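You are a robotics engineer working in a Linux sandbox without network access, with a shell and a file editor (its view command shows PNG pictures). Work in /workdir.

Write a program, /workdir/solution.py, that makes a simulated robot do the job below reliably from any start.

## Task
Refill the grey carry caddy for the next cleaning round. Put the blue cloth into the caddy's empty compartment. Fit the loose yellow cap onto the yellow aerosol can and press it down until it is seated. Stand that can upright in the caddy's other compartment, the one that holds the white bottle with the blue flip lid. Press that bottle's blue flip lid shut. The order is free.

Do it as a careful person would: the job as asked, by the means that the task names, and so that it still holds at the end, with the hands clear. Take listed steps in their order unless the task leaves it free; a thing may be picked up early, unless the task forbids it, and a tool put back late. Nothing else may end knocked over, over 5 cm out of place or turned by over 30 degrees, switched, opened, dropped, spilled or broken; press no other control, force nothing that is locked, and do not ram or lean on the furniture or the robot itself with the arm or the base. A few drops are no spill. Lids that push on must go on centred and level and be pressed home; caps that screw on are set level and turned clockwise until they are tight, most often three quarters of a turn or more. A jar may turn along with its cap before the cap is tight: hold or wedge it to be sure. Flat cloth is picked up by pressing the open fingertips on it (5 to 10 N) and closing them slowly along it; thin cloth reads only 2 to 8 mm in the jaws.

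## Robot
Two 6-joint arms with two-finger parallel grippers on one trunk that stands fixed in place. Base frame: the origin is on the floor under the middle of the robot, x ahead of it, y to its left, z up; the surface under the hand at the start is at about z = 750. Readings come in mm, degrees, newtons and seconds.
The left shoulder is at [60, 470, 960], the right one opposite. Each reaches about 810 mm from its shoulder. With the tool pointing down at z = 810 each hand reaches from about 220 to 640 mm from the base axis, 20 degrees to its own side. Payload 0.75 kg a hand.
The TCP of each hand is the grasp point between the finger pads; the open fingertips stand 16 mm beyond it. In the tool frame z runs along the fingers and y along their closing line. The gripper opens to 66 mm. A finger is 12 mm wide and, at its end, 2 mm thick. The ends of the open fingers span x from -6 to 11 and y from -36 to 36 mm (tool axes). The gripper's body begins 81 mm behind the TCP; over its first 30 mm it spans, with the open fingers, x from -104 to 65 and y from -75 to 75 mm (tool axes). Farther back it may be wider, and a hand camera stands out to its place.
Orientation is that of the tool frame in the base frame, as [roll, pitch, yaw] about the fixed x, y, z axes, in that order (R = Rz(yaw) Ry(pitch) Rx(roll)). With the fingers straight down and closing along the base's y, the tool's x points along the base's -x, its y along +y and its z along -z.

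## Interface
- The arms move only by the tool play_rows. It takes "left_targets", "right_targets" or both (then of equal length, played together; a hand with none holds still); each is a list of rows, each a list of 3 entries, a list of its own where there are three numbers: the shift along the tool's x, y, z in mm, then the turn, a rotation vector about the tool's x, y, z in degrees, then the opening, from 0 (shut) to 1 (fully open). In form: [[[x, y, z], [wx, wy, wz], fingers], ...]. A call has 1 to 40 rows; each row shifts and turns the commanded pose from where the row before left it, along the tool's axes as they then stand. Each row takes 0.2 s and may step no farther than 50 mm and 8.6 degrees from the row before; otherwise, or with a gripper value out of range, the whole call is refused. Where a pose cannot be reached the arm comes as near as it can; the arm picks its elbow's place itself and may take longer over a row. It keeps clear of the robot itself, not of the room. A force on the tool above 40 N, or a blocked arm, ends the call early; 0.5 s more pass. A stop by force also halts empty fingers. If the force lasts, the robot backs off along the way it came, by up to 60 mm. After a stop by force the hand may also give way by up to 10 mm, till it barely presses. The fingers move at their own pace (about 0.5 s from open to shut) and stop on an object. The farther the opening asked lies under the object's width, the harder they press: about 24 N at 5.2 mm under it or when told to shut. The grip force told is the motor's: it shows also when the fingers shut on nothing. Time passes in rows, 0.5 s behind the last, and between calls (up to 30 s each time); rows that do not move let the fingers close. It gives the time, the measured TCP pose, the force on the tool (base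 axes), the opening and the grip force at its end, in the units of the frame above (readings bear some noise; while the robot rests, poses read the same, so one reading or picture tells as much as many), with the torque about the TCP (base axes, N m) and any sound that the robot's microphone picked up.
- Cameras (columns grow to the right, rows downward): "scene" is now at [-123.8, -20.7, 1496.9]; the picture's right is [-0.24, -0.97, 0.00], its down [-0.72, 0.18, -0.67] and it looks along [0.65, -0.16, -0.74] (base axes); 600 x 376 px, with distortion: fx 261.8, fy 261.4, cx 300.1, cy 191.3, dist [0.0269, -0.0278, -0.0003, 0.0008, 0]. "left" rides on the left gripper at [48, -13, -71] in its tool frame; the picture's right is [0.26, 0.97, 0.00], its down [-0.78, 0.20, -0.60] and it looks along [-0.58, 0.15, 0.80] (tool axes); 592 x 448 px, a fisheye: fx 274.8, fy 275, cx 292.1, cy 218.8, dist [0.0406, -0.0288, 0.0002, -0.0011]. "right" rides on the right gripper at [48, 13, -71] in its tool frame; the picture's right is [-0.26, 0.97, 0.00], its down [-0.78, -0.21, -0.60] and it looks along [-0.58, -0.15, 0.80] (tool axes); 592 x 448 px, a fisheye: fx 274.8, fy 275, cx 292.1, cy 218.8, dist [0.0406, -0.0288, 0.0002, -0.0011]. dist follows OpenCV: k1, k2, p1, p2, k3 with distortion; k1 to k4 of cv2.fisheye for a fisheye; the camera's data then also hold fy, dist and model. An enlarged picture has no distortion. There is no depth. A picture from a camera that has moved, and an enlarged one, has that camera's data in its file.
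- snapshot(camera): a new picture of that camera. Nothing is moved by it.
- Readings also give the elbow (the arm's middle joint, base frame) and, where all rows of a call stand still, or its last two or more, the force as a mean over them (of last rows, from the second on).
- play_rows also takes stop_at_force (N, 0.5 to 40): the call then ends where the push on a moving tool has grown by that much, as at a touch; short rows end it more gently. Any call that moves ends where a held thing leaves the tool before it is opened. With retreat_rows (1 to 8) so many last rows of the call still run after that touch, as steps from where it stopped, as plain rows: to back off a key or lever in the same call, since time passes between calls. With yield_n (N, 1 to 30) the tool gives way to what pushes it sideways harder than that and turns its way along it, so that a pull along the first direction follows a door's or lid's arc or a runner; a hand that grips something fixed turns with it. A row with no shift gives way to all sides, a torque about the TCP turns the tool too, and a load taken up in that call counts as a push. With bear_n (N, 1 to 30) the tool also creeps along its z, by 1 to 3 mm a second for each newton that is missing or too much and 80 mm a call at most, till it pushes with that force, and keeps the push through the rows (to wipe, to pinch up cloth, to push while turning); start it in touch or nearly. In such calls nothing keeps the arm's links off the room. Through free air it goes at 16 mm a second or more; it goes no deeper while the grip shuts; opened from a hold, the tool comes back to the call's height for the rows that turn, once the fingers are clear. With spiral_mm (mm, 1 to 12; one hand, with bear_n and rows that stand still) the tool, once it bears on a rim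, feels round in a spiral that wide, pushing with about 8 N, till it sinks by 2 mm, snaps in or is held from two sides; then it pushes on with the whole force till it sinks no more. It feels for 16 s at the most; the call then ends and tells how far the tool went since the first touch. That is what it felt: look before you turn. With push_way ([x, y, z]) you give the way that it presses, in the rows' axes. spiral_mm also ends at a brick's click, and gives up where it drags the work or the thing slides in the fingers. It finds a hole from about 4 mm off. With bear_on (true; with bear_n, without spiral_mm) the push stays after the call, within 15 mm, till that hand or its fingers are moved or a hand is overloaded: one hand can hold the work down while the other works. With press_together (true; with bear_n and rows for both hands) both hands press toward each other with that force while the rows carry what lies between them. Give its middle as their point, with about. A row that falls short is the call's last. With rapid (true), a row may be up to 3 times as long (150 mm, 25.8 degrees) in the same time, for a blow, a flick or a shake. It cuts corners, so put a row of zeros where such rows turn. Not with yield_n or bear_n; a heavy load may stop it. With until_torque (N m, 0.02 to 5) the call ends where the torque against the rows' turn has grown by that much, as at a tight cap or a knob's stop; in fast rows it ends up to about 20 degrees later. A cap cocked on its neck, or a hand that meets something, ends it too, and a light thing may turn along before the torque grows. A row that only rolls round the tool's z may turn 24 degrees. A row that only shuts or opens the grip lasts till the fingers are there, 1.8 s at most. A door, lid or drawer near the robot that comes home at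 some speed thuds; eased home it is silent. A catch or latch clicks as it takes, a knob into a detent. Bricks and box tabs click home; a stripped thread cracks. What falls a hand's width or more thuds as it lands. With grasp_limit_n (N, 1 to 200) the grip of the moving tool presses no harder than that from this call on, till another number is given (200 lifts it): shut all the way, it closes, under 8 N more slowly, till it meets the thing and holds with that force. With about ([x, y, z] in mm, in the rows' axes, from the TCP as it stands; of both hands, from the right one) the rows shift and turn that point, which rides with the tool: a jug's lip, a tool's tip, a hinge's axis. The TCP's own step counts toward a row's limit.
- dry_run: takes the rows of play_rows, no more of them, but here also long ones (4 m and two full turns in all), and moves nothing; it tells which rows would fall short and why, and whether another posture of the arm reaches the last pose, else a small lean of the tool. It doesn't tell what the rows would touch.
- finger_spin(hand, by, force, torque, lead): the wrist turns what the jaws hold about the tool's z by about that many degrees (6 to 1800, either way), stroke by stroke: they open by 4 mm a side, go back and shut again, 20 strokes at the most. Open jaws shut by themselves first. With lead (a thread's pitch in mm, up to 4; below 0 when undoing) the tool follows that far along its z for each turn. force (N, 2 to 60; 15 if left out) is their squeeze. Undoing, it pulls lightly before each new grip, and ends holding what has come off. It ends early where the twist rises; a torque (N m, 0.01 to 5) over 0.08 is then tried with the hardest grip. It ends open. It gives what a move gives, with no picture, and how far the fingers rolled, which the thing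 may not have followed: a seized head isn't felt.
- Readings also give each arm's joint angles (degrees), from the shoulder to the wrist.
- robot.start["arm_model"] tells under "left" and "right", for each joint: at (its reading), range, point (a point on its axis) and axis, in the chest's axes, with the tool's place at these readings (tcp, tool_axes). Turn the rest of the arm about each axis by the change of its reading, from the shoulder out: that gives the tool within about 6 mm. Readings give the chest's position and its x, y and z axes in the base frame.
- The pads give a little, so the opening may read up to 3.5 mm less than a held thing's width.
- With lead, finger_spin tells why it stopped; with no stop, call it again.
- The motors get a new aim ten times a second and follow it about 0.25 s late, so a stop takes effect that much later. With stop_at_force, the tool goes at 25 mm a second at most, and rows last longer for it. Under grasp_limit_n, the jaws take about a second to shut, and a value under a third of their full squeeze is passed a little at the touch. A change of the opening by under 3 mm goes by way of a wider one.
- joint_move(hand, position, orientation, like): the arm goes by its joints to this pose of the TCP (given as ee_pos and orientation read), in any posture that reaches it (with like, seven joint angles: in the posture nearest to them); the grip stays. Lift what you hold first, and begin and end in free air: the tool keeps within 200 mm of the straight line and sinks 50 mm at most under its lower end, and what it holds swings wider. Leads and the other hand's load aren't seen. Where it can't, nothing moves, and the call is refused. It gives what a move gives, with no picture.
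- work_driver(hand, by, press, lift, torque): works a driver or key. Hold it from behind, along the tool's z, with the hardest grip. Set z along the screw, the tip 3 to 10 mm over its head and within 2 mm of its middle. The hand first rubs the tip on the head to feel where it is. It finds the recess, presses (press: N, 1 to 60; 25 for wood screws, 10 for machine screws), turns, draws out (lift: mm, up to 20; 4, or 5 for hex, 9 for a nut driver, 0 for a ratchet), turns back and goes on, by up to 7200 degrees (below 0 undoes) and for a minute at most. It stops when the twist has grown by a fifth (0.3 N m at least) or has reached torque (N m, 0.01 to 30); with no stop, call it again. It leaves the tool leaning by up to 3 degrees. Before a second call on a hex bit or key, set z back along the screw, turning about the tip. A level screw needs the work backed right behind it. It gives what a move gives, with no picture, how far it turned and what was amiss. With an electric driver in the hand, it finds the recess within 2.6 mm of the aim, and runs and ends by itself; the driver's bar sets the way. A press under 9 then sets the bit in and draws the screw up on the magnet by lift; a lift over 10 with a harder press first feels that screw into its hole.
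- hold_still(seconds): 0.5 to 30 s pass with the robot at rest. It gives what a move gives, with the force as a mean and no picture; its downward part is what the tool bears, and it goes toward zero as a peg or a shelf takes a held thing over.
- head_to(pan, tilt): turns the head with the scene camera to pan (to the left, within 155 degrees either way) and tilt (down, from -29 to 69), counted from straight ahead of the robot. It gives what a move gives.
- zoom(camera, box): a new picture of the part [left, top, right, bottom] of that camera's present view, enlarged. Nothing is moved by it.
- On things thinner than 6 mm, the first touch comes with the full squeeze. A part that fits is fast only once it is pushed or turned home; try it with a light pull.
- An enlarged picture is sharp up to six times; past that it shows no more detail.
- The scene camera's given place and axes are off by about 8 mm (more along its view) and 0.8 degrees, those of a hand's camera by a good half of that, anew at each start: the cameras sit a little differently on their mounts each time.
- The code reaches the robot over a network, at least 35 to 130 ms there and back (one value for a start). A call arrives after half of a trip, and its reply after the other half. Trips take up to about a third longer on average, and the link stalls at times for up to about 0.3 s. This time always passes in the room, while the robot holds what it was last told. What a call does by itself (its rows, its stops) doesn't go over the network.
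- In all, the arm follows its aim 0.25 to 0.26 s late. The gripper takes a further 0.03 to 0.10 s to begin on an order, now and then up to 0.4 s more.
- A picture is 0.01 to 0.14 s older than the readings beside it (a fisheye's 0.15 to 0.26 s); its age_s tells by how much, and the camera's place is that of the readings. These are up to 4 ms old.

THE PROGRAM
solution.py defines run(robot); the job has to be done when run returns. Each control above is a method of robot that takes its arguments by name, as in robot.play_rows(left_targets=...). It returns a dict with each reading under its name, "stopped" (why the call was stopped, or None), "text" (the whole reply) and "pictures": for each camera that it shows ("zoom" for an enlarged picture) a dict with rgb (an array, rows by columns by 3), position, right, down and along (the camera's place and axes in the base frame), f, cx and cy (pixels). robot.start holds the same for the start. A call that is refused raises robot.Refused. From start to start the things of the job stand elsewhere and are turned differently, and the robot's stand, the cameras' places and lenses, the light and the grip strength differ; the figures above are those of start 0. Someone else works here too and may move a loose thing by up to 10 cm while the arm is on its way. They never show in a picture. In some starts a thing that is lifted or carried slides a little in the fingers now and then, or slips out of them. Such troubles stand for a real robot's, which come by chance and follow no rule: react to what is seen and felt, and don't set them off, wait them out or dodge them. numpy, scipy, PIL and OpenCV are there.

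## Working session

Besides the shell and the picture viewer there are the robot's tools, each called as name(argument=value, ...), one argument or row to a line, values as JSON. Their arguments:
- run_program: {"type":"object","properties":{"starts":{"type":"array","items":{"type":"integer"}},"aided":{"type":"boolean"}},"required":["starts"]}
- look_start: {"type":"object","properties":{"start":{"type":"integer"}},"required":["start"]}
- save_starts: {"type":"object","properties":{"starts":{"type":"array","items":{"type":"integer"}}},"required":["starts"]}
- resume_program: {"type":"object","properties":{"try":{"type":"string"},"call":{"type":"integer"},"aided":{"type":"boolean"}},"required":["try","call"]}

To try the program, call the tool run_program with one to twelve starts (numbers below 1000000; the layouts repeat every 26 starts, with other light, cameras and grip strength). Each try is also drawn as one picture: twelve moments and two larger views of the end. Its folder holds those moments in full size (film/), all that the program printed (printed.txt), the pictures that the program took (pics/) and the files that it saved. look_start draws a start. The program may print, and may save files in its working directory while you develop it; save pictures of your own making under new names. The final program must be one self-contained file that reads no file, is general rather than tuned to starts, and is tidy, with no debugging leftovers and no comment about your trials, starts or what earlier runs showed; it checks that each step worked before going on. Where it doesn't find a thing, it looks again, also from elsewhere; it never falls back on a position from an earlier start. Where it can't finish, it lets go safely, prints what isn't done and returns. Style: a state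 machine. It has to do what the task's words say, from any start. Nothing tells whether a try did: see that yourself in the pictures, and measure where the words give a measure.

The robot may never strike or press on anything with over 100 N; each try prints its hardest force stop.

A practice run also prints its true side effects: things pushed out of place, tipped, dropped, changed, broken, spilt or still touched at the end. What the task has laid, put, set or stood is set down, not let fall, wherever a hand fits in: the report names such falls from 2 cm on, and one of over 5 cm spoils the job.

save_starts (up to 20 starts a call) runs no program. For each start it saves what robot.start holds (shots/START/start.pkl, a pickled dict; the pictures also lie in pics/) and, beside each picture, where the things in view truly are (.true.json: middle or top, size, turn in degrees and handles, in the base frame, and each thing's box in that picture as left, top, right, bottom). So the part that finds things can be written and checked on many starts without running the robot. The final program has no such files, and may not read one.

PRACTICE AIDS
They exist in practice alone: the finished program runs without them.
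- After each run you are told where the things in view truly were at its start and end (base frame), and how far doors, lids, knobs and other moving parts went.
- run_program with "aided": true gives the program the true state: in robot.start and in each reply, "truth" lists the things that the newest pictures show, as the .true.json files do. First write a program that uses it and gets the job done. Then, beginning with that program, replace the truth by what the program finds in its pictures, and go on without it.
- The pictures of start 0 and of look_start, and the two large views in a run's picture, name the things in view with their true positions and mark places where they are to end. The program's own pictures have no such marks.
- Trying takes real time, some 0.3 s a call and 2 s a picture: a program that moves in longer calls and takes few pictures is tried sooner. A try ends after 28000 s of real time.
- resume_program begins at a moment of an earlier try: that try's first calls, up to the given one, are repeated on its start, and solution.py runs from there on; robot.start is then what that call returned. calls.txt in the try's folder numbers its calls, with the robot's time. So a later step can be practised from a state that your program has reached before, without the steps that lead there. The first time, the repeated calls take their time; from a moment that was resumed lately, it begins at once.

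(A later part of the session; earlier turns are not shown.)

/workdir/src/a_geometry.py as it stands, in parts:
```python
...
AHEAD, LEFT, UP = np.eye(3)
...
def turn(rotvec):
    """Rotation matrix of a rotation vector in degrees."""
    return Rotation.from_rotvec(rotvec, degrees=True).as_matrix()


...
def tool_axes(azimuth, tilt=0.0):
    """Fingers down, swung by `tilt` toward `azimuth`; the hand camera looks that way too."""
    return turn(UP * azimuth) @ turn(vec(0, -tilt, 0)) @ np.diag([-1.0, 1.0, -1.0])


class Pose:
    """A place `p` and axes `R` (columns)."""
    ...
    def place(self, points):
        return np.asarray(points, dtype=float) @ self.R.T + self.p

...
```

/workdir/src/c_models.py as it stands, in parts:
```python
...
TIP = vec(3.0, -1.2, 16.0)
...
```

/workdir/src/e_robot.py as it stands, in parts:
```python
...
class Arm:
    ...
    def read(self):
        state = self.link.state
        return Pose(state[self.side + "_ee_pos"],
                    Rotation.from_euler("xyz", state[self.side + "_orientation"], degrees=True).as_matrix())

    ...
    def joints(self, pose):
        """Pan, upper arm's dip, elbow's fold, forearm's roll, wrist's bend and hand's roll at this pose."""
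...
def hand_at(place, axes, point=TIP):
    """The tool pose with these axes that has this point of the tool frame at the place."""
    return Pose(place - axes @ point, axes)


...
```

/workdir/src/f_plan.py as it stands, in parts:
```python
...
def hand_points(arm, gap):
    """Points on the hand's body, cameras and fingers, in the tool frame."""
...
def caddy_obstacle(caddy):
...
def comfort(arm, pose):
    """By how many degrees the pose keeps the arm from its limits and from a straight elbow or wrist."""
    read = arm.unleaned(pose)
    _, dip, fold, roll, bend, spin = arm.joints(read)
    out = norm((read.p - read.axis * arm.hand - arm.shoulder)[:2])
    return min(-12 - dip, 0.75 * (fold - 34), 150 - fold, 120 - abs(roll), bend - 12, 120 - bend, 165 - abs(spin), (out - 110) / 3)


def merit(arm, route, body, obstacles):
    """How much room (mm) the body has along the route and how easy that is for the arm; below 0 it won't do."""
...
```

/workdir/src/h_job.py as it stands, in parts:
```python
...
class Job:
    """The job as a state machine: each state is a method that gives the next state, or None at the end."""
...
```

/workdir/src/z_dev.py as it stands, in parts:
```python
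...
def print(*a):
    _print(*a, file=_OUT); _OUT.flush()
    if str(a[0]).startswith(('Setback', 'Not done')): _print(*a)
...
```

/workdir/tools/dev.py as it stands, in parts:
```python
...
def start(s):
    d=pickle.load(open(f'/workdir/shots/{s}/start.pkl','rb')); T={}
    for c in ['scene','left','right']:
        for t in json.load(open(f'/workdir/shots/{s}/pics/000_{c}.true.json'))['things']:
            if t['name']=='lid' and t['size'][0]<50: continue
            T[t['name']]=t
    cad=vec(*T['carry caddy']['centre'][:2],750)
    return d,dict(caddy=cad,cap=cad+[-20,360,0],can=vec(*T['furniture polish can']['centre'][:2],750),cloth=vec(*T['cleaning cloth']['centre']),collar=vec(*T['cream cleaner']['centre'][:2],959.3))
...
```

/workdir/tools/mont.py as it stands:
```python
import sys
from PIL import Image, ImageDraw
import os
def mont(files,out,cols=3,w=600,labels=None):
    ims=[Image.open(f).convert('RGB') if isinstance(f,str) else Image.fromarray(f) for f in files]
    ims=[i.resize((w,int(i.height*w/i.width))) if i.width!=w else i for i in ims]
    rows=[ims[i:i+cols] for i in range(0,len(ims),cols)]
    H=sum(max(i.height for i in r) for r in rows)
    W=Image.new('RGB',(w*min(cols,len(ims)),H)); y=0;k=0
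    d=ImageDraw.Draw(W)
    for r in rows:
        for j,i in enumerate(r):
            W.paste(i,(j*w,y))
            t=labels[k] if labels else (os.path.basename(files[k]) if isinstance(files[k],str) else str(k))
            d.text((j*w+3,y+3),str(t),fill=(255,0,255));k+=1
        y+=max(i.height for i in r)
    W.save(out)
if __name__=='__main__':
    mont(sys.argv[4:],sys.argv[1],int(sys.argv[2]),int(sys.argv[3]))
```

```bash
cd /workdir && cat src/c_models.py src/d_find.py src/f_plan.py src/z_dev.py
```

```text
# ---------------------------------------------------------------- the things' shapes (mm)

CAP_RADIUS, CAP_HEIGHT, CAP_FILLET, CAP_TAPER = 28.5, 51.8, 4.3, 0.029
CAN_RADIUS, CAN_HEIGHT, CAP_SEAT = 27.8, 195.4, 164.2
DOME_TOP, DOME_FILLET, RING_RADIUS, RING_TOP, NOZZLE_RADIUS, FOOT_RADIUS = 189.8, 33.5, 16.5, 184.1, 7.9, 28.3
LABEL_LOW, LABEL_HIGH, LABEL_BAND = 3.4, 162.7, 16.0
CADDY_HALF_LENGTH, CADDY_HALF_WIDTH, CADDY_CORNER = 180.0, 129.7, 34.3
RIM_HEIGHT, RIM_BAND, CADDY_FLOOR, WALL_SLOPE, COMPARTMENT_X = 119.0, 6.0, 4.5, 0.138, 58.5
HANDLE_HEIGHT, HANDLE_HALF_LENGTH, DIVIDER_HALF, DIVIDER_SLOPE = 211.4, 99.5, 5.4, 1.25
COLLAR_RADIUS, COLLAR_HEIGHT, COLLAR_TOP = 19.8, 12.8, 209.3
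HINGE_X, HINGE_Z, LID_RADIUS, LID_THICKNESS, LID_LOW = 20.0, 2.2, 19.7, 7.9, -1.4
TIP = vec(3.0, -1.2, 16.0)


def finger_edges(gap, side):
    """A fingertip's corners (inner front, inner rear, outer front) and the ways its long edges run."""
    front = TIP + vec(5.04, side * gap / 2, 0)
    return (front, front - vec(10.08, 0, 0), front + vec(0, side * 1.4, 0),
            vec(0.197, side * 0.451, -1), vec(-0.348, side * 0.096, -1))


def fingers_model(gap):
    """The open fingers as the hand's own camera sees them, in the tool frame."""
    parts = []
    for side in (-1, 1):
        front, rear, outer, front_run, rear_run = finger_edges(gap, side)
        parts += [line(darkness, outer + front_run, outer + 28 * front_run, (1, side, 0), 12),
                  line(darkness, 0.9 * front + 0.1 * rear, 0.1 * front + 0.9 * rear, (0, -side, 1), 10),
                  line(darkness, rear + rear_run, rear + 40 * rear_run, (-1, -side, 0), 12)]
    return lambda eye: parts


def finger_shadows(mount, gap):
    """For each finger, the planes (camera axes) that bound what it hides."""
    shadows = []
    for side in (-1, 1):
        front, rear, outer, front_run, rear_run = finger_edges(gap, side)
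        inside = mount.local(front + 10 * (front_run + rear_run))
        edges = [(outer, outer + front_run), (front, rear), (rear, rear + rear_run)]
        normals = unit(np.array([np.cross(*mount.local(edge)) for edge in edges]))
        shadows.append(-normals * np.sign(normals @ inside)[:, None])
    return shadows


def cap_model(eye):
    """The cap, from the middle of its open lower end."""
    middle, half = facing(eye, CAP_RADIUS)
    wall = CAP_HEIGHT - CAP_FILLET
    return (cylinder_sides(yellowness, eye, CAP_RADIUS, 2, wall - 1, 14, CAP_TAPER)
            + [arc(yellowness, CAP_RADIUS, 0.0, middle, 0.93 * half, (0, -1), 22),
               rounded_edge(yellowness, eye, CAP_RADIUS - CAP_TAPER * wall, CAP_HEIGHT, CAP_FILLET, 48)])


def can_body(eye):
    """The can's sides and foot, from the middle of its foot."""
    return (cylinder_sides(contrast, eye, CAN_RADIUS, LABEL_LOW, LABEL_HIGH - LABEL_BAND, 18)
            + [rounded_edge(contrast, eye, FOOT_RADIUS, 3.0, 1.5, 36, (-np.pi / 2, -0.05))])


def can_model(eye):
    """The bare can, with its label's yellow upper end, its dome, ring and nozzle."""
    middle, half = facing(eye, CAN_RADIUS)
    return (can_body(eye) + cylinder_sides(yellowness, eye, CAN_RADIUS, LABEL_HIGH - LABEL_BAND + 2, LABEL_HIGH - 2, 4)
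            + [arc(yellowness, CAN_RADIUS, LABEL_HIGH, middle, 0.85 * half, (0, 1), 26),
               rounded_edge(contrast, eye, CAN_RADIUS, DOME_TOP, DOME_FILLET, 48, (0.1, 0.8)),
               rounded_edge(brightness, eye, RING_RADIUS, RING_TOP, 0.5, 32, (-1.2, 0.8)),
               rounded_edge(brightness, eye, NOZZLE_RADIUS, CAN_HEIGHT, 1.5, 20)])


def seated_cap_model(eye):
    """The cap where it sits on the can; its lower edge shows only as a seam."""
    *sides, (_, *seam), top = placed(Pose(UP * CAP_SEAT), cap_model, eye)
    return sides + [(contrast, *seam), top]


def capped_can_model(eye):
    return can_body(eye) + seated_cap_model(eye)


def divider_height(y):
    return HANDLE_HEIGHT - DIVIDER_SLOPE * np.maximum(np.abs(y) - HANDLE_HALF_LENGTH, 0.0)


def caddy_model(eye):
    """The caddy, from the middle of its foot, its length along y: the light bands of its rim and divider."""
    parts = []
    for sx in (-1, 1):
        for sy in (-1, 1):
            for inset, fade in ((RIM_BAND, -1), (0.0, 1)):
                x, y, radius = CADDY_HALF_WIDTH - inset, CADDY_HALF_LENGTH - inset, CADDY_CORNER - inset
                corner = vec(sx * (x - radius), sy * (y - radius), RIM_HEIGHT)
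                colour = brightness if fade < 0 else contrast
                _, points, along, outward = arc(colour, radius, 0, np.arctan2(sy, sx), 0.6, (fade, 0), 4)
                parts += [line(colour, (sx * x, sy * 7, RIM_HEIGHT), (sx * x, corner[1], RIM_HEIGHT), (sx * fade, 0, 0), 12),
                          line(colour, (sx * 18, sy * y, RIM_HEIGHT), (corner[0], sy * y, RIM_HEIGHT), (0, sy * fade, 0), 9),
                          (colour, points + corner, along, outward)]
    parts = [unhidden(eye, part) for part in parts]
    near = np.sign(eye[0]) or 1.0
    for sy in (-1, 1):
        top = [vec(0, sy * y, divider_height(y)) for y in
               (5, HANDLE_HALF_LENGTH - 18, HANDLE_HALF_LENGTH + 12, CADDY_HALF_LENGTH - 14)]
        for sx in (-1, 1):
            colour, side = brightness if sx == near else contrast, vec(sx * DIVIDER_HALF, 0, 0)
            parts += [line(colour, top[0] + side, top[1] + side, side, 9),
                      line(colour, top[2] + side, top[3] + side, side, 9)]
    return parts


def unhidden(eye, part):
    """The part without those of its points that the caddy's divider hides."""
    share = eye[0] / (eye[0] - part[1][:, 0] + 1e-6)
    crossing = eye + share[:, None] * (part[1] - eye)
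    return thinned(part, (share < 0) | (share > 1) | (crossing[:, 2] > divider_height(crossing[:, 1]) + 10))


def thinned(part, keep):
    return (part[0], *(np.broadcast_to(column, part[1].shape)[keep] for column in part[1:]))


def plain_cylinder(colour, eye, radius, height, count):
    """Outer contour of a short cylinder that stands on z = 0."""
    middle, half = facing(eye, radius)
    near_z, far_z = (0.0, height) if eye[2] > height / 2 else (height, 0.0)
    parts = cylinder_sides(colour, eye, radius, 0.15 * height, 0.85 * height, 3)
    parts.append(arc(colour, radius, far_z, middle + np.pi, np.pi - half - 0.1, (1, 0.01 * (far_z - near_z)), count))
    if half > 0.3:
        parts.append(arc(colour, radius, near_z, middle, half - 0.1, (1, 0.01 * (near_z - far_z)), count * 2 // 3))
    return parts


def placed(pose, shape, eye):
    """The parts of `shape` when its frame lies at `pose` in the model's frame."""
    return [(colour, pose.place(points), along @ pose.R.T, outward @ pose.R.T)
            for colour, points, along, outward in shape(pose.local(eye))]


def lid_pose(angle):
    """The flip lid's frame (middle of its lower edge) in the collar's frame."""
    return Pose(vec(HINGE_X, 0, HINGE_Z), turn(LEFT * angle)) @ Pose(vec(-HINGE_X, 0, LID_LOW))


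def flip_top_model(angle):
    """The bottle's blue collar with its lid open by this angle, from the middle of its top; the hinge is toward +x."""
    discs = [(Pose(-UP * COLLAR_HEIGHT), COLLAR_RADIUS, COLLAR_HEIGHT), (lid_pose(angle), LID_RADIUS, LID_THICKNESS)]

    def model(eye):
        parts = []
        for (pose, radius, height), (other, other_radius, other_height) in (discs, discs[::-1]):
            for part in placed(pose, lambda e: plain_cylinder(blueness, e, radius, height, 24), eye):
                rays = other.local(part[1][:, None] + unit(part[1] - eye)[:, None] * np.arange(-60, 60, 1.5)[:, None])
                parts.append(thinned(part, cylinder_distance(rays, other_radius, other_height).min(axis=1) > 1.0))
        return parts
    return model


def cylinder_distance(points, radius, height):
    """How far the points lie from a cylinder that stands on z = 0 (below 0 inside it)."""
    radial = np.hypot(points[..., 0], points[..., 1]) - radius
    axial = np.abs(points[..., 2] - height / 2) - height / 2
    return np.hypot(np.maximum(radial, 0), np.maximum(axial, 0)) + np.minimum(np.maximum(radial, axial), 0)


# ---------------------------------------------------------------- finding the things

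LEVEL = (25, 25, 4, 0.7, 0.7, 0.01)
LEANING = (25, 25, 12, 3.5, 3.5, 0.01)
COARSE = (9, 7, 5, 4, 3, 2)
LID_ANGLES = (0, 8, 20, 40, 60, 80, 100, 120, 140)


class Shape:
    """A thing's outline model, the cylinder that holds it, and the support at which a fit counts as found."""

    def __init__(self, name, model, radius, low, high, support):
        self.name, self.model, self.radius, self.low, self.high, self.support = name, model, radius, low, high, support

    def extent(self, pose, margin=0.0):
        rim = np.array([heading(a) for a in range(0, 360, 20)]) * (self.radius + margin)
        return pose.place(np.concatenate([rim + UP * self.low, rim + UP * self.high, [UP * (self.high + min(margin, 12))]]))

    def shown_by(self, fit):
        return fit.support >= self.support and fit.visible >= 0.3

    def obstacle(self, pose):
        return lambda points: cylinder_distance(pose.local(points) - UP * self.low, self.radius, self.high - self.low)


CAP = Shape("cap", cap_model, CAP_RADIUS, 0, CAP_HEIGHT, 0.55)
CAN = Shape("can", can_model, CAN_RADIUS, 0, CAN_HEIGHT, 0.48)
CAPPED_CAN = Shape("capped can", capped_can_model, CAP_RADIUS, 0, CAP_SEAT + CAP_HEIGHT, 0.55)
SEATED_CAP = Shape("seated cap", seated_cap_model, CAP_RADIUS, CAP_SEAT, CAP_SEAT + CAP_HEIGHT, 0.55)
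BOTTLE = Shape("bottle", None, 42, -COLLAR_TOP, 10, None)
CADDY = Shape("caddy", caddy_model, 215, 90, 150, 0.5)


def flip_top(angle):
    return Shape("bottle's flip top", flip_top_model(angle), 45, -COLLAR_HEIGHT, 45, 0.55)


def candidates(view, model, middle, radius, count, step=4.0, width=3.0, tile=40.0):
    """The likeliest poses of the model within `radius` of `middle`, at that height and turned like it."""
    places, scores = [], []
    tile = min(tile, radius)
    for centre in level_grid(radius - tile, 2 * tile):
        shifts = level_grid(tile, step)
        places.append(middle.p + centre + shifts)
        scores.append(outline_scores(view, model, middle.shifted(centre), shifts, width))
    places, scores = np.concatenate(places), np.concatenate(scores)
    return [Pose(places[i], middle.R) for i in peaks(scores, places, count, 10.0)]


def ranked_fits(view, model, guesses, spread):
    """The distinct fits that grow from these guesses, the best first."""
    fits = sorted((refine([view], model, guess, spread, COARSE) for guess in guesses), key=lambda fit: -fit.support)
    return [fit for i, fit in enumerate(fits) if all(norm(fit.pose.p - better.pose.p) > 6 for better in fits[:i])]


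def polished(view, model, guess, spread):
    """The best of the fits that start at the guess and a little to its sides, nearer and farther."""
    across, _, along = view.pose.R.T
    ray = unit(guess.p - view.pose.p)
    depth = min(3.0 * spread[2], 0.02 * norm(guess.p - view.pose.p))
    shifts = [ray * depth * d + 4.0 * (across * a + np.cross(along, across) * b)
              for d in (0, -1, 1) for a, b in ((0, 0), (1, 0), (-1, 0), (0, 1), (0, -1))]
    return max((refine([view], model, guess.shifted(shift), spread, prior=guess) for shift in shifts),
               key=lambda fit: fit.support * min(fit.visible, 0.6))


def measure(camera, shape, guess, spread):
    """Fits the thing in a close picture of where it is thought to be."""
    return polished(camera.close(shape.extent(guess, 14)), shape.model, guess, spread)


def find(camera, shape, middle, radius, spread):
    """The thing's pose within about `radius` of `middle`, or None."""
    wide = camera.close(shape.extent(middle, radius))
    for rough in ranked_fits(wide, shape.model, candidates(wide, shape.model, middle, radius, 8), spread)[:2]:
        if rough.support > 0.6 * shape.support:
            fit = measure(camera, shape, rough.pose, spread)
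            if shape.shown_by(fit):
                return fit.pose
    return None


def find_flip_top(camera, middle, radius, spread):
    """The pose of the bottle's collar within about `radius` of `middle` and the angle of its lid, or None."""
    wide = camera.close(flip_top(0).extent(middle, radius))
    rough = [fit for model in map(flip_top_model, (0, 60, 120))
             for fit in ranked_fits(wide, model, candidates(wide, model, middle, radius, 3), spread)]
    if not rough:
        return None
    guess = max(rough, key=lambda fit: fit.support).pose
    view = camera.close(flip_top(0).extent(guess, 8))
    fits = {angle: refine([view], flip_top_model(angle), guess, spread, COARSE + (1.5, 1)) for angle in LID_ANGLES}
    angle = max(fits, key=lambda a: fits[a].support)
    return (fits[angle].pose, angle) if flip_top(angle).shown_by(fits[angle]) else None


def on_table(pose):
    return Pose((*pose.p[:2], TABLE_Z))


def level_map(view, middle, yaw, half_x, half_y, step):
    """The picture laid out on the level plane through `middle`: points, colours, and which are in view."""
    x, y = np.meshgrid(np.arange(-half_x, half_x + 1, step), np.arange(-half_y, half_y + 1, step), indexing="ij")
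    points = middle + x[..., None] * heading(yaw) + y[..., None] * heading(yaw + 90)
    return (points,) + view.sample(points)


def caddy_candidates(view, middle, radius, count):
    """Poses at which straight edges run where the caddy's four rims and its handle would be."""
    step, found = 3.0, []
    nx, ny = int(round((CADDY_HALF_WIDTH - 3) / step)), int(round((CADDY_HALF_LENGTH - 3) / step))
    for yaw in np.arange(-45.0, 45.1, 2.5):
        layers = []
        for height in (RIM_HEIGHT, HANDLE_HEIGHT):
            points, rgb, seen = level_map(view, middle + UP * height, yaw, radius + 135, radius + 186, step)
            layers.append((brightness(rgb), seen))

        def lines(layer, axis, length, band):
            image, seen = layers[layer]
            smooth = cv2.blur(image, (7, 1) if axis == 0 else (1, 7))
            sides = np.stack([np.roll(smooth, band, axis), np.roll(smooth, -band, axis)])
            edge = np.clip((smooth - sides.min(axis=0)) / 0.12, 0, 1) * seen * np.roll(seen, band, axis)
            edge *= np.clip((smooth - sides.mean(axis=0)) / 0.06, 0, 1)
            size = int(length / step) | 1
            return cv2.blur(edge.astype(np.float32), (size, 1) if axis == 0 else (1, size), borderType=cv2.BORDER_CONSTANT)

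        long_side, short_side, handle = lines(0, 0, 290, 2), lines(0, 1, 190, 2), lines(1, 0, 180, 3)
        parts = [np.roll(long_side, s * nx, 0) for s in (-1, 1)] + [np.roll(short_side, s * ny, 1) for s in (-1, 1)]
        parts = [cv2.dilate(part, np.ones((3, 3), np.uint8)) + 0.3 * part for part in parts + [handle]]
        score = np.prod(np.array(parts) + 0.15, axis=0)[nx:-nx, ny:-ny]
        best = np.unravel_index(np.argmax(score), score.shape)
        place = points[nx:-nx, ny:-ny][best] - UP * HANDLE_HEIGHT
        found.append((float(score[best]), Pose(place, turn(UP * yaw))))
    return [pose for _, pose in sorted(found, key=lambda item: -item[0])[:count]]


def cloth_points(view, middle, yaw, half_x, half_y):
    """The places, 3 mm apart on the level plane through `middle`, at which patches of the cloth's colour show."""
    points, rgb, seen = level_map(view, middle, yaw, half_x, half_y, 3.0)
    mask = cv2.morphologyEx((is_cloth(rgb) & seen).astype(np.uint8), cv2.MORPH_OPEN, np.ones((3, 3), np.uint8))
    _, labels, stats, _ = cv2.connectedComponentsWithStats(mask)
    return points[(mask > 0) & (stats[labels, cv2.CC_STAT_AREA] > 30)]


def box_corners(middle, half_x, half_y, half_z=0.0):
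    return np.array([middle + (x * half_x, y * half_y, z * half_z) for x in (-1, 1) for y in (-1, 1) for z in (-1, 1)])


# ---------------------------------------------------------------- choosing how to hold the hand

HAND_BOXES = [((-27, 22), (-75, 75), (-113, -81)), ((22, 66), (-26, 0), (-100, -60)),
              ((-104, -27), (-22, 22), (-158, -104)), ((-30, 36), (-28, 28), (-235, -113))]
STAND_EDGE, STAND_TOP, COLUMN_RADIUS = 175.0, 835.0, 70.0


def hand_points(arm, gap):
    """Points on the hand's body, cameras and fingers, in the tool frame."""
    points = []
    for box in HAND_BOXES:
        ticks = [np.linspace(low, high, 2 + (high - low) // 20) for low, high in box]
        points.append(np.stack(np.meshgrid(*ticks), axis=-1).reshape(-1, 3) * (1, 1 if arm.side == "left" else -1, 1))
    for side in (-1, 1):
        front, rear, outer, front_run, rear_run = finger_edges(gap, side)
        runs = np.arange(0, 91, 10)[:, None]
        points += [outer + runs * front_run, rear + runs * rear_run, rear + runs * front_run * (-1, 1, 1)]
    return np.concatenate(points)


def caddy_obstacle(caddy):
    def distance(points):
        x, y, z = np.moveaxis(caddy.local(points), -1, 0)
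        corner = CADDY_CORNER - RIM_BAND / 2 - WALL_SLOPE * (RIM_HEIGHT - np.clip(z, 0, RIM_HEIGHT))
        a, b = np.abs(x) - CADDY_HALF_WIDTH + CADDY_CORNER, np.abs(y) - CADDY_HALF_LENGTH + CADDY_CORNER
        ring = np.hypot(np.maximum(a, 0), np.maximum(b, 0)) + np.minimum(np.maximum(a, b), 0) - corner
        walls = np.hypot(ring, np.maximum(z - RIM_HEIGHT, 0)) - RIM_BAND / 2
        over = np.maximum(z - divider_height(y), 0) * np.where(np.abs(y) > HANDLE_HALF_LENGTH, 0.65, 1.0)
        divider = np.linalg.norm([x, over, np.maximum(np.abs(y) - CADDY_HALF_LENGTH, 0)], axis=0) - DIVIDER_HALF
        return np.minimum(walls, divider)
    return distance


def robot_obstacle(arm):
    """The robot's own stand and the column of this arm."""
    def distance(points):
        stand = np.hypot(np.maximum(points[:, 0] - STAND_EDGE, 0), np.maximum(points[:, 2] - STAND_TOP, 0))
        return np.minimum(stand, cylinder_distance(points - arm.shoulder * (1, 1, 0), COLUMN_RADIUS, arm.shoulder[2] + 60))
    return distance


def comfort(arm, pose):
    """By how many degrees the pose keeps the arm from its limits and from a straight elbow or wrist."""
    read = arm.unleaned(pose)
    _, dip, fold, roll, bend, spin = arm.joints(read)
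    out = norm((read.p - read.axis * arm.hand - arm.shoulder)[:2])
    return min(-12 - dip, 0.75 * (fold - 34), 150 - fold, 120 - abs(roll), bend - 12, 120 - bend, 165 - abs(spin), (out - 110) / 3)


def merit(arm, route, body, obstacles):
    """How much room (mm) the body has along the route and how easy that is for the arm; below 0 it won't do."""
    poses = route[:1] + [pose for a, b in zip(route, route[1:]) for pose in between(a, b, 25.0, 12.0)]
    ease = min(comfort(arm, pose) for pose in poses)
    if ease < 0:
        return ease - 100
    points = np.concatenate([pose.place(body) for pose in poses])
    room = min(float(obstacle(points).min()) for obstacle in obstacles + [robot_obstacle(arm)])
    return room - 3 if room < 3 else min(room, 30) + 0.25 * min(room, 60) + min(ease, 15)


def choose(options, rate, cost):
    """The option whose merit, less its cost, is greatest."""
    rated = [(rate(*option), option) for option in options]
    usable = [(value - cost(*option), option) for value, option in rated if value >= 0]
    if not usable:
        raise Setback("there is no room for the hand")
    return max(usable)[1]


# ---- development hooks
import pickle as _pk, traceback as _tb
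_LOG = []
np.set_printoptions(suppress=True, linewidth=200, precision=1)
_call = Link.call
_OUT = open('log.txt', 'w')
_print = print
def print(*a):
    _print(*a, file=_OUT); _OUT.flush()
    if str(a[0]).startswith(('Setback', 'Not done')): _print(*a)
def _logged_call(self, name, **a):
    r = _call(self, name, **a)
    self.n = getattr(self, 'n', 0) + 1
    if 'truth' in r:
        old = self.__dict__.setdefault('known', {})
        for t in (r['truth']['things'] if isinstance(r['truth'], dict) else r['truth']):
            if t['name'] in ('cleaning cloth', 'carry caddy', 'furniture polish can', 'lid', 'cream cleaner') and 'centre' in t and (t['name'] != 'lid' or max(t['size']) > 50):
                c = vec(*t['centre'])
                if norm(c - old.get(t['name'], 0 * c)) > 2: print('         TRUE', t['name'], c, 'tilt', t.get('tilt', 0)); old[t['name']] = c
    if name == 'play_rows':
        h = 'left' if 'left_targets' in a else 'right'
        known = ('time', 'left_', 'right_', 'chest', 'head', 'left j', 'right j')
        extra = [l for l in r['text'].split('\n') if not l.startswith(known)]
        print('   #%d %.0fs %s%d' % (self.n, r['time'], h[0], len(a[h + '_targets'])), r[h + '_ee_pos'], np.round(r[h + '_orientation']).astype(int), 'F', np.round(r[h + '_contact_force']).astype(int), 'g', r[h + '_finger_gap'], {k: v for k, v in a.items() if 'targets' not in k} or '', ('!! ' + str(extra)) if extra else '')
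    return r
Link.call = _logged_call
def _keep(views, model, f, pose, tag):
    name = getattr(model, '__qualname__', '?').split('.')[0].replace('_model', '')
    print('      fit%d %s %s' % (len(_LOG), tag, name), f.pose.p, 'tilt', turn_vector(f.pose.R), 'sup %.2f vis %.2f' % (f.support, f.visible), 'moved', f.pose.p - pose.p)
    ims = []
    for v in views:
        if not hasattr(v, '_saved'):
            v._saved = dict(rgb=np.clip(v.rgb, 0, 255).astype(np.uint8), lens=dict(v.lens.__dict__), blind=v.blind)
        eye = f.pose.local(v.pose.p); o = Outline(eye, model(eye)); off, st, seen, px = find_edges(v, f.pose, o, 1.5)
        ims.append(dict(view=v._saved, pose=(v.pose.p, v.pose.R), uv=v.project(f.pose.place(o.points)).astype(np.float32), ok=(np.abs(off) < np.maximum(.7, 1.6 * px)) & (st > .096), seen=seen))
    _LOG.append(dict(name=name, views=ims, start=(pose.p, pose.R), fit=(f.pose.p, f.pose.R), support=f.support, visible=f.visible))
_polished, _ranked, _refine = polished, ranked_fits, refine
def polished(view, model, guess, spread):
    f = _polished(view, model, guess, spread); _keep([view], model, f, guess, 'close'); return f
def ranked_fits(view, model, guesses, spread):
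    fs = _ranked(view, model, guesses, spread)
    if fs: _keep([view], model, fs[0], fs[0].pose, 'wide')
    return fs
def refine(views, model, pose, *a, **k):
    f = _refine(views, model, pose, *a, **k)
    if len(views) > 1: _keep(views, model, f, pose, 'calib')
    return f
_choose = choose
def choose(options, rate, cost):
    o = _choose(options, rate, cost); print('   chose', np.array(o), 'merit %.1f' % rate(*o)); return o
def _traced(name):
    f = getattr(Job, name)
    def g(self, *a):
        print('== %s %.0fs' % (name, self.link.state['time']))
        r = f(self, *a)
        if name.startswith('check_'): print('   ->', getattr(r, '__name__', r), {k: getattr(getattr(self, k), 'p', None) for k in ('caddy', 'top', 'can', 'cap')}, self.lid_angle)
        return r
    g.__name__ = name; setattr(Job, name, g)
for _n in 'survey recover give_up check_lid check_cloth check_can shut_lid pick_cloth stow_cloth pick_cap fit_cap press_cap pick_can stand_can'.split(): _traced(_n)
_see = Job.see_cloth
def _see2(self, camera):
    a, b = _see(self, camera); print('      cloth in', len(a), 'out', len(b), b.min(0) if len(b) else '', b.max(0) if len(b) else ''); return a, b
Job.see_cloth = _see2
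_plan = Job.plan_can
def _plan2(self, held):
    r = _plan(self, held); print('      plan_can tilt %.0f' % angle_between(held.axis, -UP), 'merit %.1f' % r[0], r[1:]); return r
Job.plan_can = _plan2
_run = run
def run(robot):
    try:
        _run(robot)
    except Exception:
        print(_tb.format_exc()); _print(_tb.format_exc()[-600:])
    finally:
        _pk.dump(_LOG, open('fits.pkl', 'wb'))
```

```bash
cd /workdir && cat exp6.py; cat tools/brief.py tools/ed.py; ls runs | tail -30; grep -n "LID_PATH" -A3 bak/src_015/h_job.py | head -60
```

```text
def run(robot):
    J = Job(robot)
    for h in (J.right, J.left): h.park()
    J.caddy = J.find_caddy(); J.check_lid()
    hand = J.right
    ld = hand.lead
    def lead(targets, step, start=None):
        r = ld(targets, step, start)
        if step <= 10:
            T = {t['name']: t for t in r['truth']}
            l = T.get('cream cleaner flip lid', {})
            _print(len(targets), 'corner', hand.pose.place(TIP + AHEAD * 5) - J.seen_top.p, 'lid', l.get('now'), l.get('pivot'), 'tilt', T.get('cream cleaner', {}).get('tilt'), J.link.sounds)
        return r
    hand.lead = lead
    lb = hand.level_by
    def level_by(t):
        J.seen_top = lb(t); return J.seen_top
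    hand.level_by = level_by
    J.shut_lid(); hand.rise()
import sys,glob,re
for d in sorted(glob.glob('/workdir/runs/%s*'%sys.argv[1])):
    L=open(d+'/log.txt').read().split('\n'); st=''; out=[]; mx=0; sups={}
    for i,l in enumerate(L):
        if l.startswith('=='): st=l.split()[1]
        m=re.search(r'F \[(.*?)\]',l)
        if m: mx=max(mx,sum(float(v)**2 for v in m[1].split())**.5)
        if '!!' in l: out.append('%s:%s F%s'%(st,l.split('!! ')[1][2:-2][:150],m[1]))
        if l.startswith(('Setback','Not done','Traceback')): out.append(l)
        if 'TRUE carry' in l or 'TRUE cream' in l:
            if st not in('','survey'): out.append(st+':'+' '.join(l.split()[1:]))
        m=re.search(r'fit\d+ (close|calib) (\w+) .* sup ([\d.]+)',l)
        if m and not st.startswith(('check','survey')): sups[st[:9]+'/'+m[2]]=min(sups.get(st[:9]+'/'+m[2],1),float(m[3]))
    print(d.split('/')[-1],'maxF %.0f'%mx,'|',' | '.join(out))
    print('     low:',{k:v for k,v in sups.items() if v<0.66})
def sub(f,a,b,n=1):
    f='/workdir/src/'+f; s=open(f).read(); assert s.count(a)>=1,(f,a); open(f,'w').write(s.replace(a,b) if n==0 else s.replace(a,b,n))
def cut(f,a,b,new):
    """replace from marker a up to (not including) marker b"""
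    f='/workdir/src/'+f; s=open(f).read(); i=s.index(a); j=s.index(b,i+1) if b else len(s); open(f,'w').write(s[:i]+new+s[j:])
010_start18
010_start21
010_start22
010_start25
010_start4
010_start8
011_start3
012_start0
013_start0
014_start0
014_start14
014_start2
014_start22
015_start1
015_start10
015_start12
015_start15
015_start18
015_start3
015_start5
015_start8
016_start1
017_start1
018_start1
019_start1
019_start10
019_start15
019_start3
019_start5
019_start8
5:LID_PATH = [(66, 58, 90), (66, 26, 90), (34, 32, 90), (14, 31, 90), (0, 24, 22), (-8, 16, 16)]
6-CLOTH_PATH = [(-90, 325), (-55, 300), (-55, 190), (-68, 135), (-68, 70)]
7-CAN_SPOTS = [(66, 118), (62, 100), (60, 70), (60, 30)]
8-CAN_LIFT = RIM_HEIGHT + 22
--
152:            return [hand_at(top.place((x, 0, z)), tool_axes(azimuth, min(tilt, most))) for x, z, most in LID_PATH]
153-
154-        azimuth, tilt = choose([(top.yaw + a, t) for a in range(-30, 41, 10) for t in (10, 16, 22, 28, 34)],
155-                               lambda a, t: merit(hand, route(a, t), hand_points(hand, 0), [caddy_obstacle(self.caddy)]),
```

```bash
cd /workdir && for d in runs/011_* runs/014_* runs/015_* runs/016_* runs/017_* runs/018_* runs/019_*; do echo -n "$d: "; awk '/== shut_lid/{f=1} f&&/chose/{print; exit}' $d/log.txt | tr '\n' ' '; awk '/== shut_lid/{f=1} /== survey/{if(f)exit} f&&/TRUE cream/{printf "tilt %s ", $NF}' $d/log.txt; echo; done; cat runs/019_start3/printed.txt | head -20; cat runs/019_start5/printed.txt | head -20; cat tools/dev.py tools/t12.py
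```

```text
runs/011_start3: 
runs/014_start0:    chose [ 0.1 22. ] merit 54.4 tilt 857.] tilt 858.] 
runs/014_start14:    chose [-0.4 28. ] merit 54.5 tilt 858.] 
runs/014_start2:    chose [ 0. 28.] merit 54.5 tilt 857.] tilt 858.] 
runs/014_start22:    chose [-1. 28.] merit 54.3 tilt 857.] tilt 858.] tilt 858.] 
runs/015_start1:    chose [-0.7 10. ] merit 53.0 tilt 858.] 
runs/015_start10:    chose [ 0.1 28. ] merit 54.6 tilt 857.] tilt 858.] 
runs/015_start12:    chose [-0.1 16. ] merit 54.3 tilt 858.] 
runs/015_start15:    chose [29.1 34. ] merit 52.1 tilt 857.] tilt 858.] 
runs/015_start18:    chose [ 9.2 22. ] merit 54.4 
runs/015_start3:    chose [-0.8 16. ] merit 52.8 tilt 857.] tilt 858.] tilt 858.] 
runs/015_start5:    chose [-0.6 22. ] merit 54.2 tilt 858.] 
runs/015_start8:    chose [ 9.2 28. ] merit 54.2 tilt 857.] tilt 858.] tilt 858.] 
runs/016_start1:    chose [-0.6 10. ] merit 52.9 
runs/017_start1:    chose [-0.7 10. ] merit 53.0 
runs/018_start1: 
runs/019_start1:    chose [-0.7 16. ] merit 57.2 tilt 10 tilt 10 tilt 10 tilt 10 tilt 9 tilt 1 
runs/019_start10:    chose [ 0.3 28. ] merit 53.4 tilt 0 tilt 10 tilt 3 
runs/019_start15:    chose [29. 34.] merit 48.8 
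runs/019_start3:    chose [-0.8 22. ] merit 56.8 tilt 0 
runs/019_start5:    chose [ 9.4 22. ] merit 56.2 tilt 10 tilt 10 
runs/019_start8:    chose [-0.7 34. ] merit 55.3 tilt 0 tilt 10 tilt 4 
1 corner [68.8  3.8 25.9] lid 120.0 [518.0, -251.0, 961.0] tilt 0 []
5 corner [-0.8 -0.4 19.8] lid 16.9 [518.0, -251.0, 961.0] tilt 0 []
1 corner [-1.3 -0.  15.3] lid -0.0 [518.0, -251.0, 961.0] tilt 0 ['heard: click']
1 corner [70.8  0.6 31. ] lid 120.0 [468.0, -201.0, 961.0] tilt 0 []
5 corner [ 5.9 -1.3 37.5] lid 107.6 [432.0, -202.0, 964.0] tilt 10 []
1 corner [ 8.8 -0.5 36.3] lid 112.9 [431.0, -203.0, 964.0] tilt 10 []
d_pressed = hand.press(sweep[-1], 35, 14)
                       ~~~~~~~~~~^^^^^^^^^^^^^^^^^^^
  File "solution.py", line 1068, in press
    return any(self.link.heard_latch() or (stalled and push > force) or push > force + 10
               for push, stalled in self.sink(aim, depth))
  File "solution.py", line 1069, in <genexpr>
    for push, stalled in self.sink(aim, depth))
                         ~~~~~~~~~^^^^^^^^^^^^
  File "solution.py", line 1061, in sink
    raise Setback(f"the {self.side} arm was stopped on its way down")
<run_path>.Setback: the right arm was stopped on its way down

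import pickle,sys,json,glob,time
sys.path.insert(0,'/workdir/tools')
from mont import mont
for f in sorted(glob.glob('/workdir/src/[a-y]_*.py')): exec(compile(open(f).read(),f,'exec'))
np.set_printoptions(suppress=True,linewidth=200,precision=2)
def draw(view,items,gain=1.3,reach=1.5):
    im=np.ascontiguousarray(np.clip(view.rgb*gain,0,255).astype(np.uint8))
    im[view.usable==0]=im[view.usable==0]//2+np.array([40,0,0],np.uint8)
    for model,pose in items:
        eye=pose.local(view.pose.p); o=Outline(eye,model(eye))
        off,st,seen,px=find_edges(view,pose,o,reach)
        for (u,v),a,s,k,p in zip(view.project(pose.place(o.points)),off,st,seen,px):
            ok=abs(a)<max(.7,1.6*p) and s>.096
            if abs(u)<5000 and abs(v)<5000: cv2.circle(im,(int(u*16),int(v*16)),24,(0,255,0) if ok and k else (255,0,0) if k else (0,100,255),-1,cv2.LINE_AA,4)
    return im
def search(view,model,pose,radius,step,width):
    g=level_grid(radius,step); s=outline_scores(view,model,pose,g,width); return pose.shifted(g[np.argmax(s)]),s.max()
def toolpose(r,h): return Pose(r[h+'_ee_pos'],Rotation.from_euler('xyz',r[h+'_orientation'],degrees=True).as_matrix())
def bundle(groups,shape,sig,reaches=(4,3,2,1.5,1,1),psig=(20,20,20,5,5,5),verbose=True):
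    """groups: list of dict(views, pose (world->group frame, fitted), items(shape)->[(model,localpose)])"""
    names=list(shape); th=np.array([shape[k] for k in names],float); th0=th.copy(); S=np.array([sig[k] for k in names])
    G=len(groups); n=len(th)
    for reach in reaches:
        J=[];O=[];W=[];N=[]
        for gi,g in enumerate(groups):
            for v in g['views']:
                for k,(model,lp) in enumerate(g['items'](dict(zip(names,th)),v)):
                    pose=g['pose']@lp; eye=pose.local(v.pose.p); o=Outline(eye,model(eye))
                    off,st,seen,px=find_edges(v,pose,o,reach)
                    P=pose.place(o.points); A=o.across@pose.R.T
                    j=np.zeros((len(P),n+6*G)); j[:,n+6*gi:n+6*gi+6]=np.hstack([A,np.radians(np.cross(P-g['pose'].p,A))])
                    for a in range(n):
                        for d in (1e-3,-1e-3):
                            t2=th.copy(); t2[a]+=d
                            m2,lp2=g['items'](dict(zip(names,t2)),v)[k]; p2=g['pose']@lp2; o2=Outline(p2.local(v.pose.p),m2(p2.local(v.pose.p)))
                            if len(o2.points)==len(P): j[:,a]=np.sum((p2.place(o2.points)-P)*A,1)/d; break
                    J.append(j);O.append(off);W.append(np.clip(st/.12-.3,0,1)*seen);N.append(np.maximum(.8*px,.1))
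        J,O,W,N=map(np.concatenate,(J,O,W,N))
        K=np.r_[1/S**2,np.tile(1/np.array(psig)**2,G)]; dr=np.r_[th-th0,np.zeros(6*G)]; mv=np.zeros(n+6*G)
        for wd in (1.2,.9,.7,.5,.5):
            e=(O-J@mv)/np.maximum(wd*reach,2.5*N); w=W*np.maximum(1-e*e,0)**2/N**2
            H=(J.T*w)@J+np.diag(K); mv=np.linalg.solve(H,(J.T*w)@O-K*dr)
        th+=mv[:n]
        for gi,g in enumerate(groups):
            m=mv[n+6*gi:n+6*gi+6]; g['pose']=Pose(g['pose'].p+m[:3],turn(m[3:])@g['pose'].R)
    if verbose: print({k:'%.3f+-%.2f'%(a,b) for k,a,b in zip(names,th,np.sqrt(np.diag(np.linalg.inv(H))))},'inl',np.mean(np.abs(O-J@mv)[W>0]<2*N[W>0]).round(2))
    return dict(zip(names,th))
MOUNT={h:Pose(vec(48,12.7*s,-71.2),pickle.load(open('/workdir/view/mount.pkl','rb'))[h][1]) for h,s in(('left',-1),('right',1))}
def calib(h,pics,gap=66):
    vs=[View(p) for p in pics]
    for v in vs: v.pose=MOUNT[h]
    g=np.array([(x,y,z) for x in range(-12,13) for y in range(-9,10) for z in range(-14,15,2)],float)
    sc=outline_scores(vs[0],fingers_model(gap),Pose((0,0,0)),g,1.)
    f=refine(vs,fingers_model(gap),Pose(g[np.argmax(sc)]),(6,6,6,.4,.4,.4),reaches=(3,2,1,1,.6),prior=Pose((0,0,0)))
    return f.pose.inverse()@MOUNT[h]
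def handview(l,mount):
    h=l['cam']; v=View(l['pic']); v.tool=v.pose@MOUNT[h].inverse(); v.pose=v.tool@mount; v.blind=finger_shadows(mount,l['r'][h+'_finger_gap']); return v
def withq(q,f):
    def m(eye):
        globals().update(q); return f(eye)
    return m
def start(s):
    d=pickle.load(open(f'/workdir/shots/{s}/start.pkl','rb')); T={}
    for c in ['scene','left','right']:
        for t in json.load(open(f'/workdir/shots/{s}/pics/000_{c}.true.json'))['things']:
            if t['name']=='lid' and t['size'][0]<50: continue
            T[t['name']]=t
    cad=vec(*T['carry caddy']['centre'][:2],750)
    return d,dict(caddy=cad,cap=cad+[-20,360,0],can=vec(*T['furniture polish can']['centre'][:2],750),cloth=vec(*T['cleaning cloth']['centre']),collar=vec(*T['cream cleaner']['centre'][:2],959.3))
_FITS={}
def logged(run,i):
    if run not in _FITS: _FITS[run]=pickle.load(open(sorted(glob.glob('/workdir/runs/%s*'%run))[-1]+'/fits.pkl','rb'))
    f=_FITS[run][i]; vs=[]
    for v in f['views']:
        w=View.__new__(View); w.lens=Lens.__new__(Lens); w.lens.__dict__.update(v['view']['lens']); w.rgb=v['view']['rgb'].astype(np.float32); w.blind=v['view']['blind']; w.pose=Pose(*v['pose'])
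        w.usable=np.ones(w.rgb.shape[:2],np.uint8)
        if w.lens.model=='fisheye':
            r,c=np.indices(w.usable.shape); w.usable[np.hypot(c-w.lens.centre[0],r-w.lens.centre[1])>1.09*w.lens.focal[0]]=0
        vs.append(w)
    return vs,Pose(*f['start']),Pose(*f['fit'])
def unpack(d):
    w=View.__new__(View); w.__dict__.update(d); w.lens=Lens.__new__(Lens); w.lens.__dict__.update(d['lens']); w.pose=Pose(*d['pose']); w.rgb=d['rgb'].astype(np.float32); return w
# offline planner check over all layouts
exec(open('/workdir/tools/dev.py').read())
class Done(Exception): pass
d,T=start(0)
class Rb: start=d
_choose=choose
for s in map(int,sys.argv[1:]):
    _,T=start(s); J=Job(Rb()); J.caddy=Pose(T['caddy']); J.can=Pose(T['can']); J.cap=Pose(T['cap']); J.top=Pose(T['collar']); J.lid_angle=120
    J.cloth=T['cloth']+level_grid(129,6); J.find_caddy=lambda: J.caddy
    out=[]
    def choose(o,r,c):
        x=_choose(o,r,c); out.append('%s m%.0f'%(np.round(x).astype(int),r(*x))); raise Done
    _p=J.plan_can; P={}
    def pc(h): P[round(angle_between(h.axis,-UP))]=r=_p(h); return r
    J.plan_can=pc; t=time.time()
    for f in (J.shut_lid,J.pick_cloth,J.stow_cloth,J.pick_cap,J.pick_can):
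        try: f()
        except Done: pass
        except Setback as e: out.append('FAIL '+f.__name__)
    tilt=int(out[-1].split(']')[0].split()[-1]) if 'FAIL' not in out[-1] else 56
    m,az,spot=P[tilt]; held=grasp_pose(CAPPED_CAN,J.can,tool_axes(0,tilt)).inverse()@J.can; R=J.can_route(held,az,spot)
    room=min(caddy_obstacle(J.caddy)(p.place(hand_points(J.left,66))).min() for p in R)
    print(s,T['caddy'][:2],T['can'][:2],' | '.join(out),'|| m%.0f'%m,az,spot,'fold %.0f room %.0f'%(J.left.joints(R[1])[2],room),'%.1fs'%(time.time()-t))awk: fatal: cannot open file `runs/018_start1/log.txt' for reading: No such file or directory
awk: fatal: cannot open file `runs/018_start1/log.txt' for reading: No such file or directory
```

```bash
cd /workdir && cat > tools/t13.py <<'E'
exec(open('/workdir/tools/dev.py').read())
d,T=start(0)
class Rb: start=d
J=Job(Rb()); h=J.right; print(h.upper,h.fore,h.hand)
PATH=[(62,60),(62,20),(44,20),(20,32),(4,27),(-3,17),(-3,0)]
for cx in (390,440):
  for cy in (-40,-90,-140):
    cad=Pose((cx,cy,750)); top=Pose((cx+58,cy-110,959.3)); print(cx,cy)
    for side in (30,40,50,60):
        row=[]
        for f in (-30,-20,-10,0,10,20):
            ax=turn(AHEAD*side)@tool_axes(0,f)
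            R=[hand_at(top.place((x,0,z)),ax,TIP+AHEAD*5) for x,z in PATH]
            row.append('%4.0f(e%3.0f)'%(merit(h,R,hand_points(h,0),[caddy_obstacle(cad)]),min(comfort(h,p) for p in R)))
        print('   side',side,' '.join(row), h.joints(R[-1]).round())
E
python3 tools/t13.py
```

```text
305.80127534070226 300.02429901592967 199.71301910491462
390 -40
   side 30 -126(e-26) -126(e-26) -107(e -7)   50(e  7)   57(e 17)   56(e 24) [ 34. -70.  91.  19.  36.  28.]
   side 40 -126(e-26) -119(e-19)   45(e  3)   57(e 14)   57(e 23)   56(e 19) [ 31. -71.  97.  42.  31.   8.]
   side 50 -126(e-26) -105(e -5)   52(e 10)   58(e 20)   57(e 28)   56(e 19) [ 27. -71. 102.  69.  31. -17.]
   side 60 -126(e-26)   45(e  2)   57(e 15)   57(e 25)   57(e 33)   56(e 25) [ 24. -69. 106.  92.  37. -37.]
390 -90
   side 30 -126(e-26) -121(e-21)   44(e  2)   56(e 13)   57(e 23)   56(e 25) [ 28. -74.  97.  25.  37.  17.]
   side 40 -126(e-26) -106(e -6)   51(e  8)   57(e 19)   57(e 27)   56(e 23) [ 24. -75. 102.  47.  35.  -2.]
   side 50 -126(e-26)   44(e  2)   56(e 14)   58(e 23)   57(e 32)   56(e 25) [ 20. -74. 106.  70.  37. -23.]
   side 60 -110(e-10)   49(e  7)   57(e 18)   57(e 27)   57(e 35)   56(e 31) [ 16. -71. 110.  88.  43. -39.]
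390 -140
   side 30 -126(e-26) -108(e -8)   49(e  7)   57(e 17)   57(e 26)   56(e 28) [ 20. -78. 101.  30.  40.   7.]
   side 40 -126(e-26) -100(e -0)   54(e 12)   57(e 22)   57(e 30)   56(e 27) [ 16. -78. 106.  50.  39. -11.]
   side 50 -111(e-11)   48(e  5)   58(e 16)   58(e 25)   57(e 34)   56(e 31) [ 11. -76. 109.  69.  43. -27.]
   side 60 -105(e -5)   52(e  9)   57(e 20)   57(e 29)   57(e 37)   56(e 36) [  8. -73. 112.  84.  50. -40.]
440 -40
   side 30 -126(e-26) -126(e-26) -126(e-26) -118(e-18)   45(e  3)   55(e 15) [ 31. -62.  80.  21.  41.  24.]
   side 40 -126(e-26) -126(e-26) -126(e-26) -103(e -3)   53(e 11)   56(e 21) [ 27. -63.  86.  41.  36.   7.]
   side 50 -126(e-26) -126(e-26) -115(e-15)   48(e  5)   57(e 17)   56(e 23) [ 24. -63.  91.  64.  35. -13.]
   side 60 -126(e-26) -126(e-26) -104(e -4)   54(e 11)   57(e 22)   56(e 28) [ 21. -62.  95.  85.  40. -31.]
440 -90
   side 30 -126(e-26) -126(e-26) -126(e-26) -105(e -5)   52(e 10)   56(e 20) [ 25. -66.  86.  26.  41.  15.]
   side 40 -126(e-26) -126(e-26) -119(e-19)   46(e  4)   57(e 16)   56(e 25) [ 21. -67.  91.  46.  39.  -2.]
   side 50 -126(e-26) -126(e-26) -106(e -6)   52(e 10)   57(e 20)   56(e 28) [ 17. -66.  95.  66.  40. -19.]
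   side 60 -126(e-26) -126(e-26)   44(e  1)   57(e 14)   57(e 24)   56(e 33) [ 14. -64.  99.  83.  45. -34.]
440 -140
   side 30 -126(e-26) -126(e-26) -126(e-26)   44(e  2)   56(e 14)   56(e 24) [ 18. -69.  91.  30.  43.   6.]
   side 40 -126(e-26) -126(e-26) -109(e -9)   50(e  7)   57(e 19)   56(e 28) [ 14. -69.  95.  49.  43. -10.]
   side 50 -126(e-26) -126(e-26) -102(e -2)   55(e 12)   57(e 23)   56(e 31) [ 10. -68.  98.  66.  45. -24.]
   side 60 -126(e-26) -121(e-21)   46(e  4)   57(e 16)   57(e 26)   56(e 34) [  7. -65. 101.  80.  51. -36.]
```

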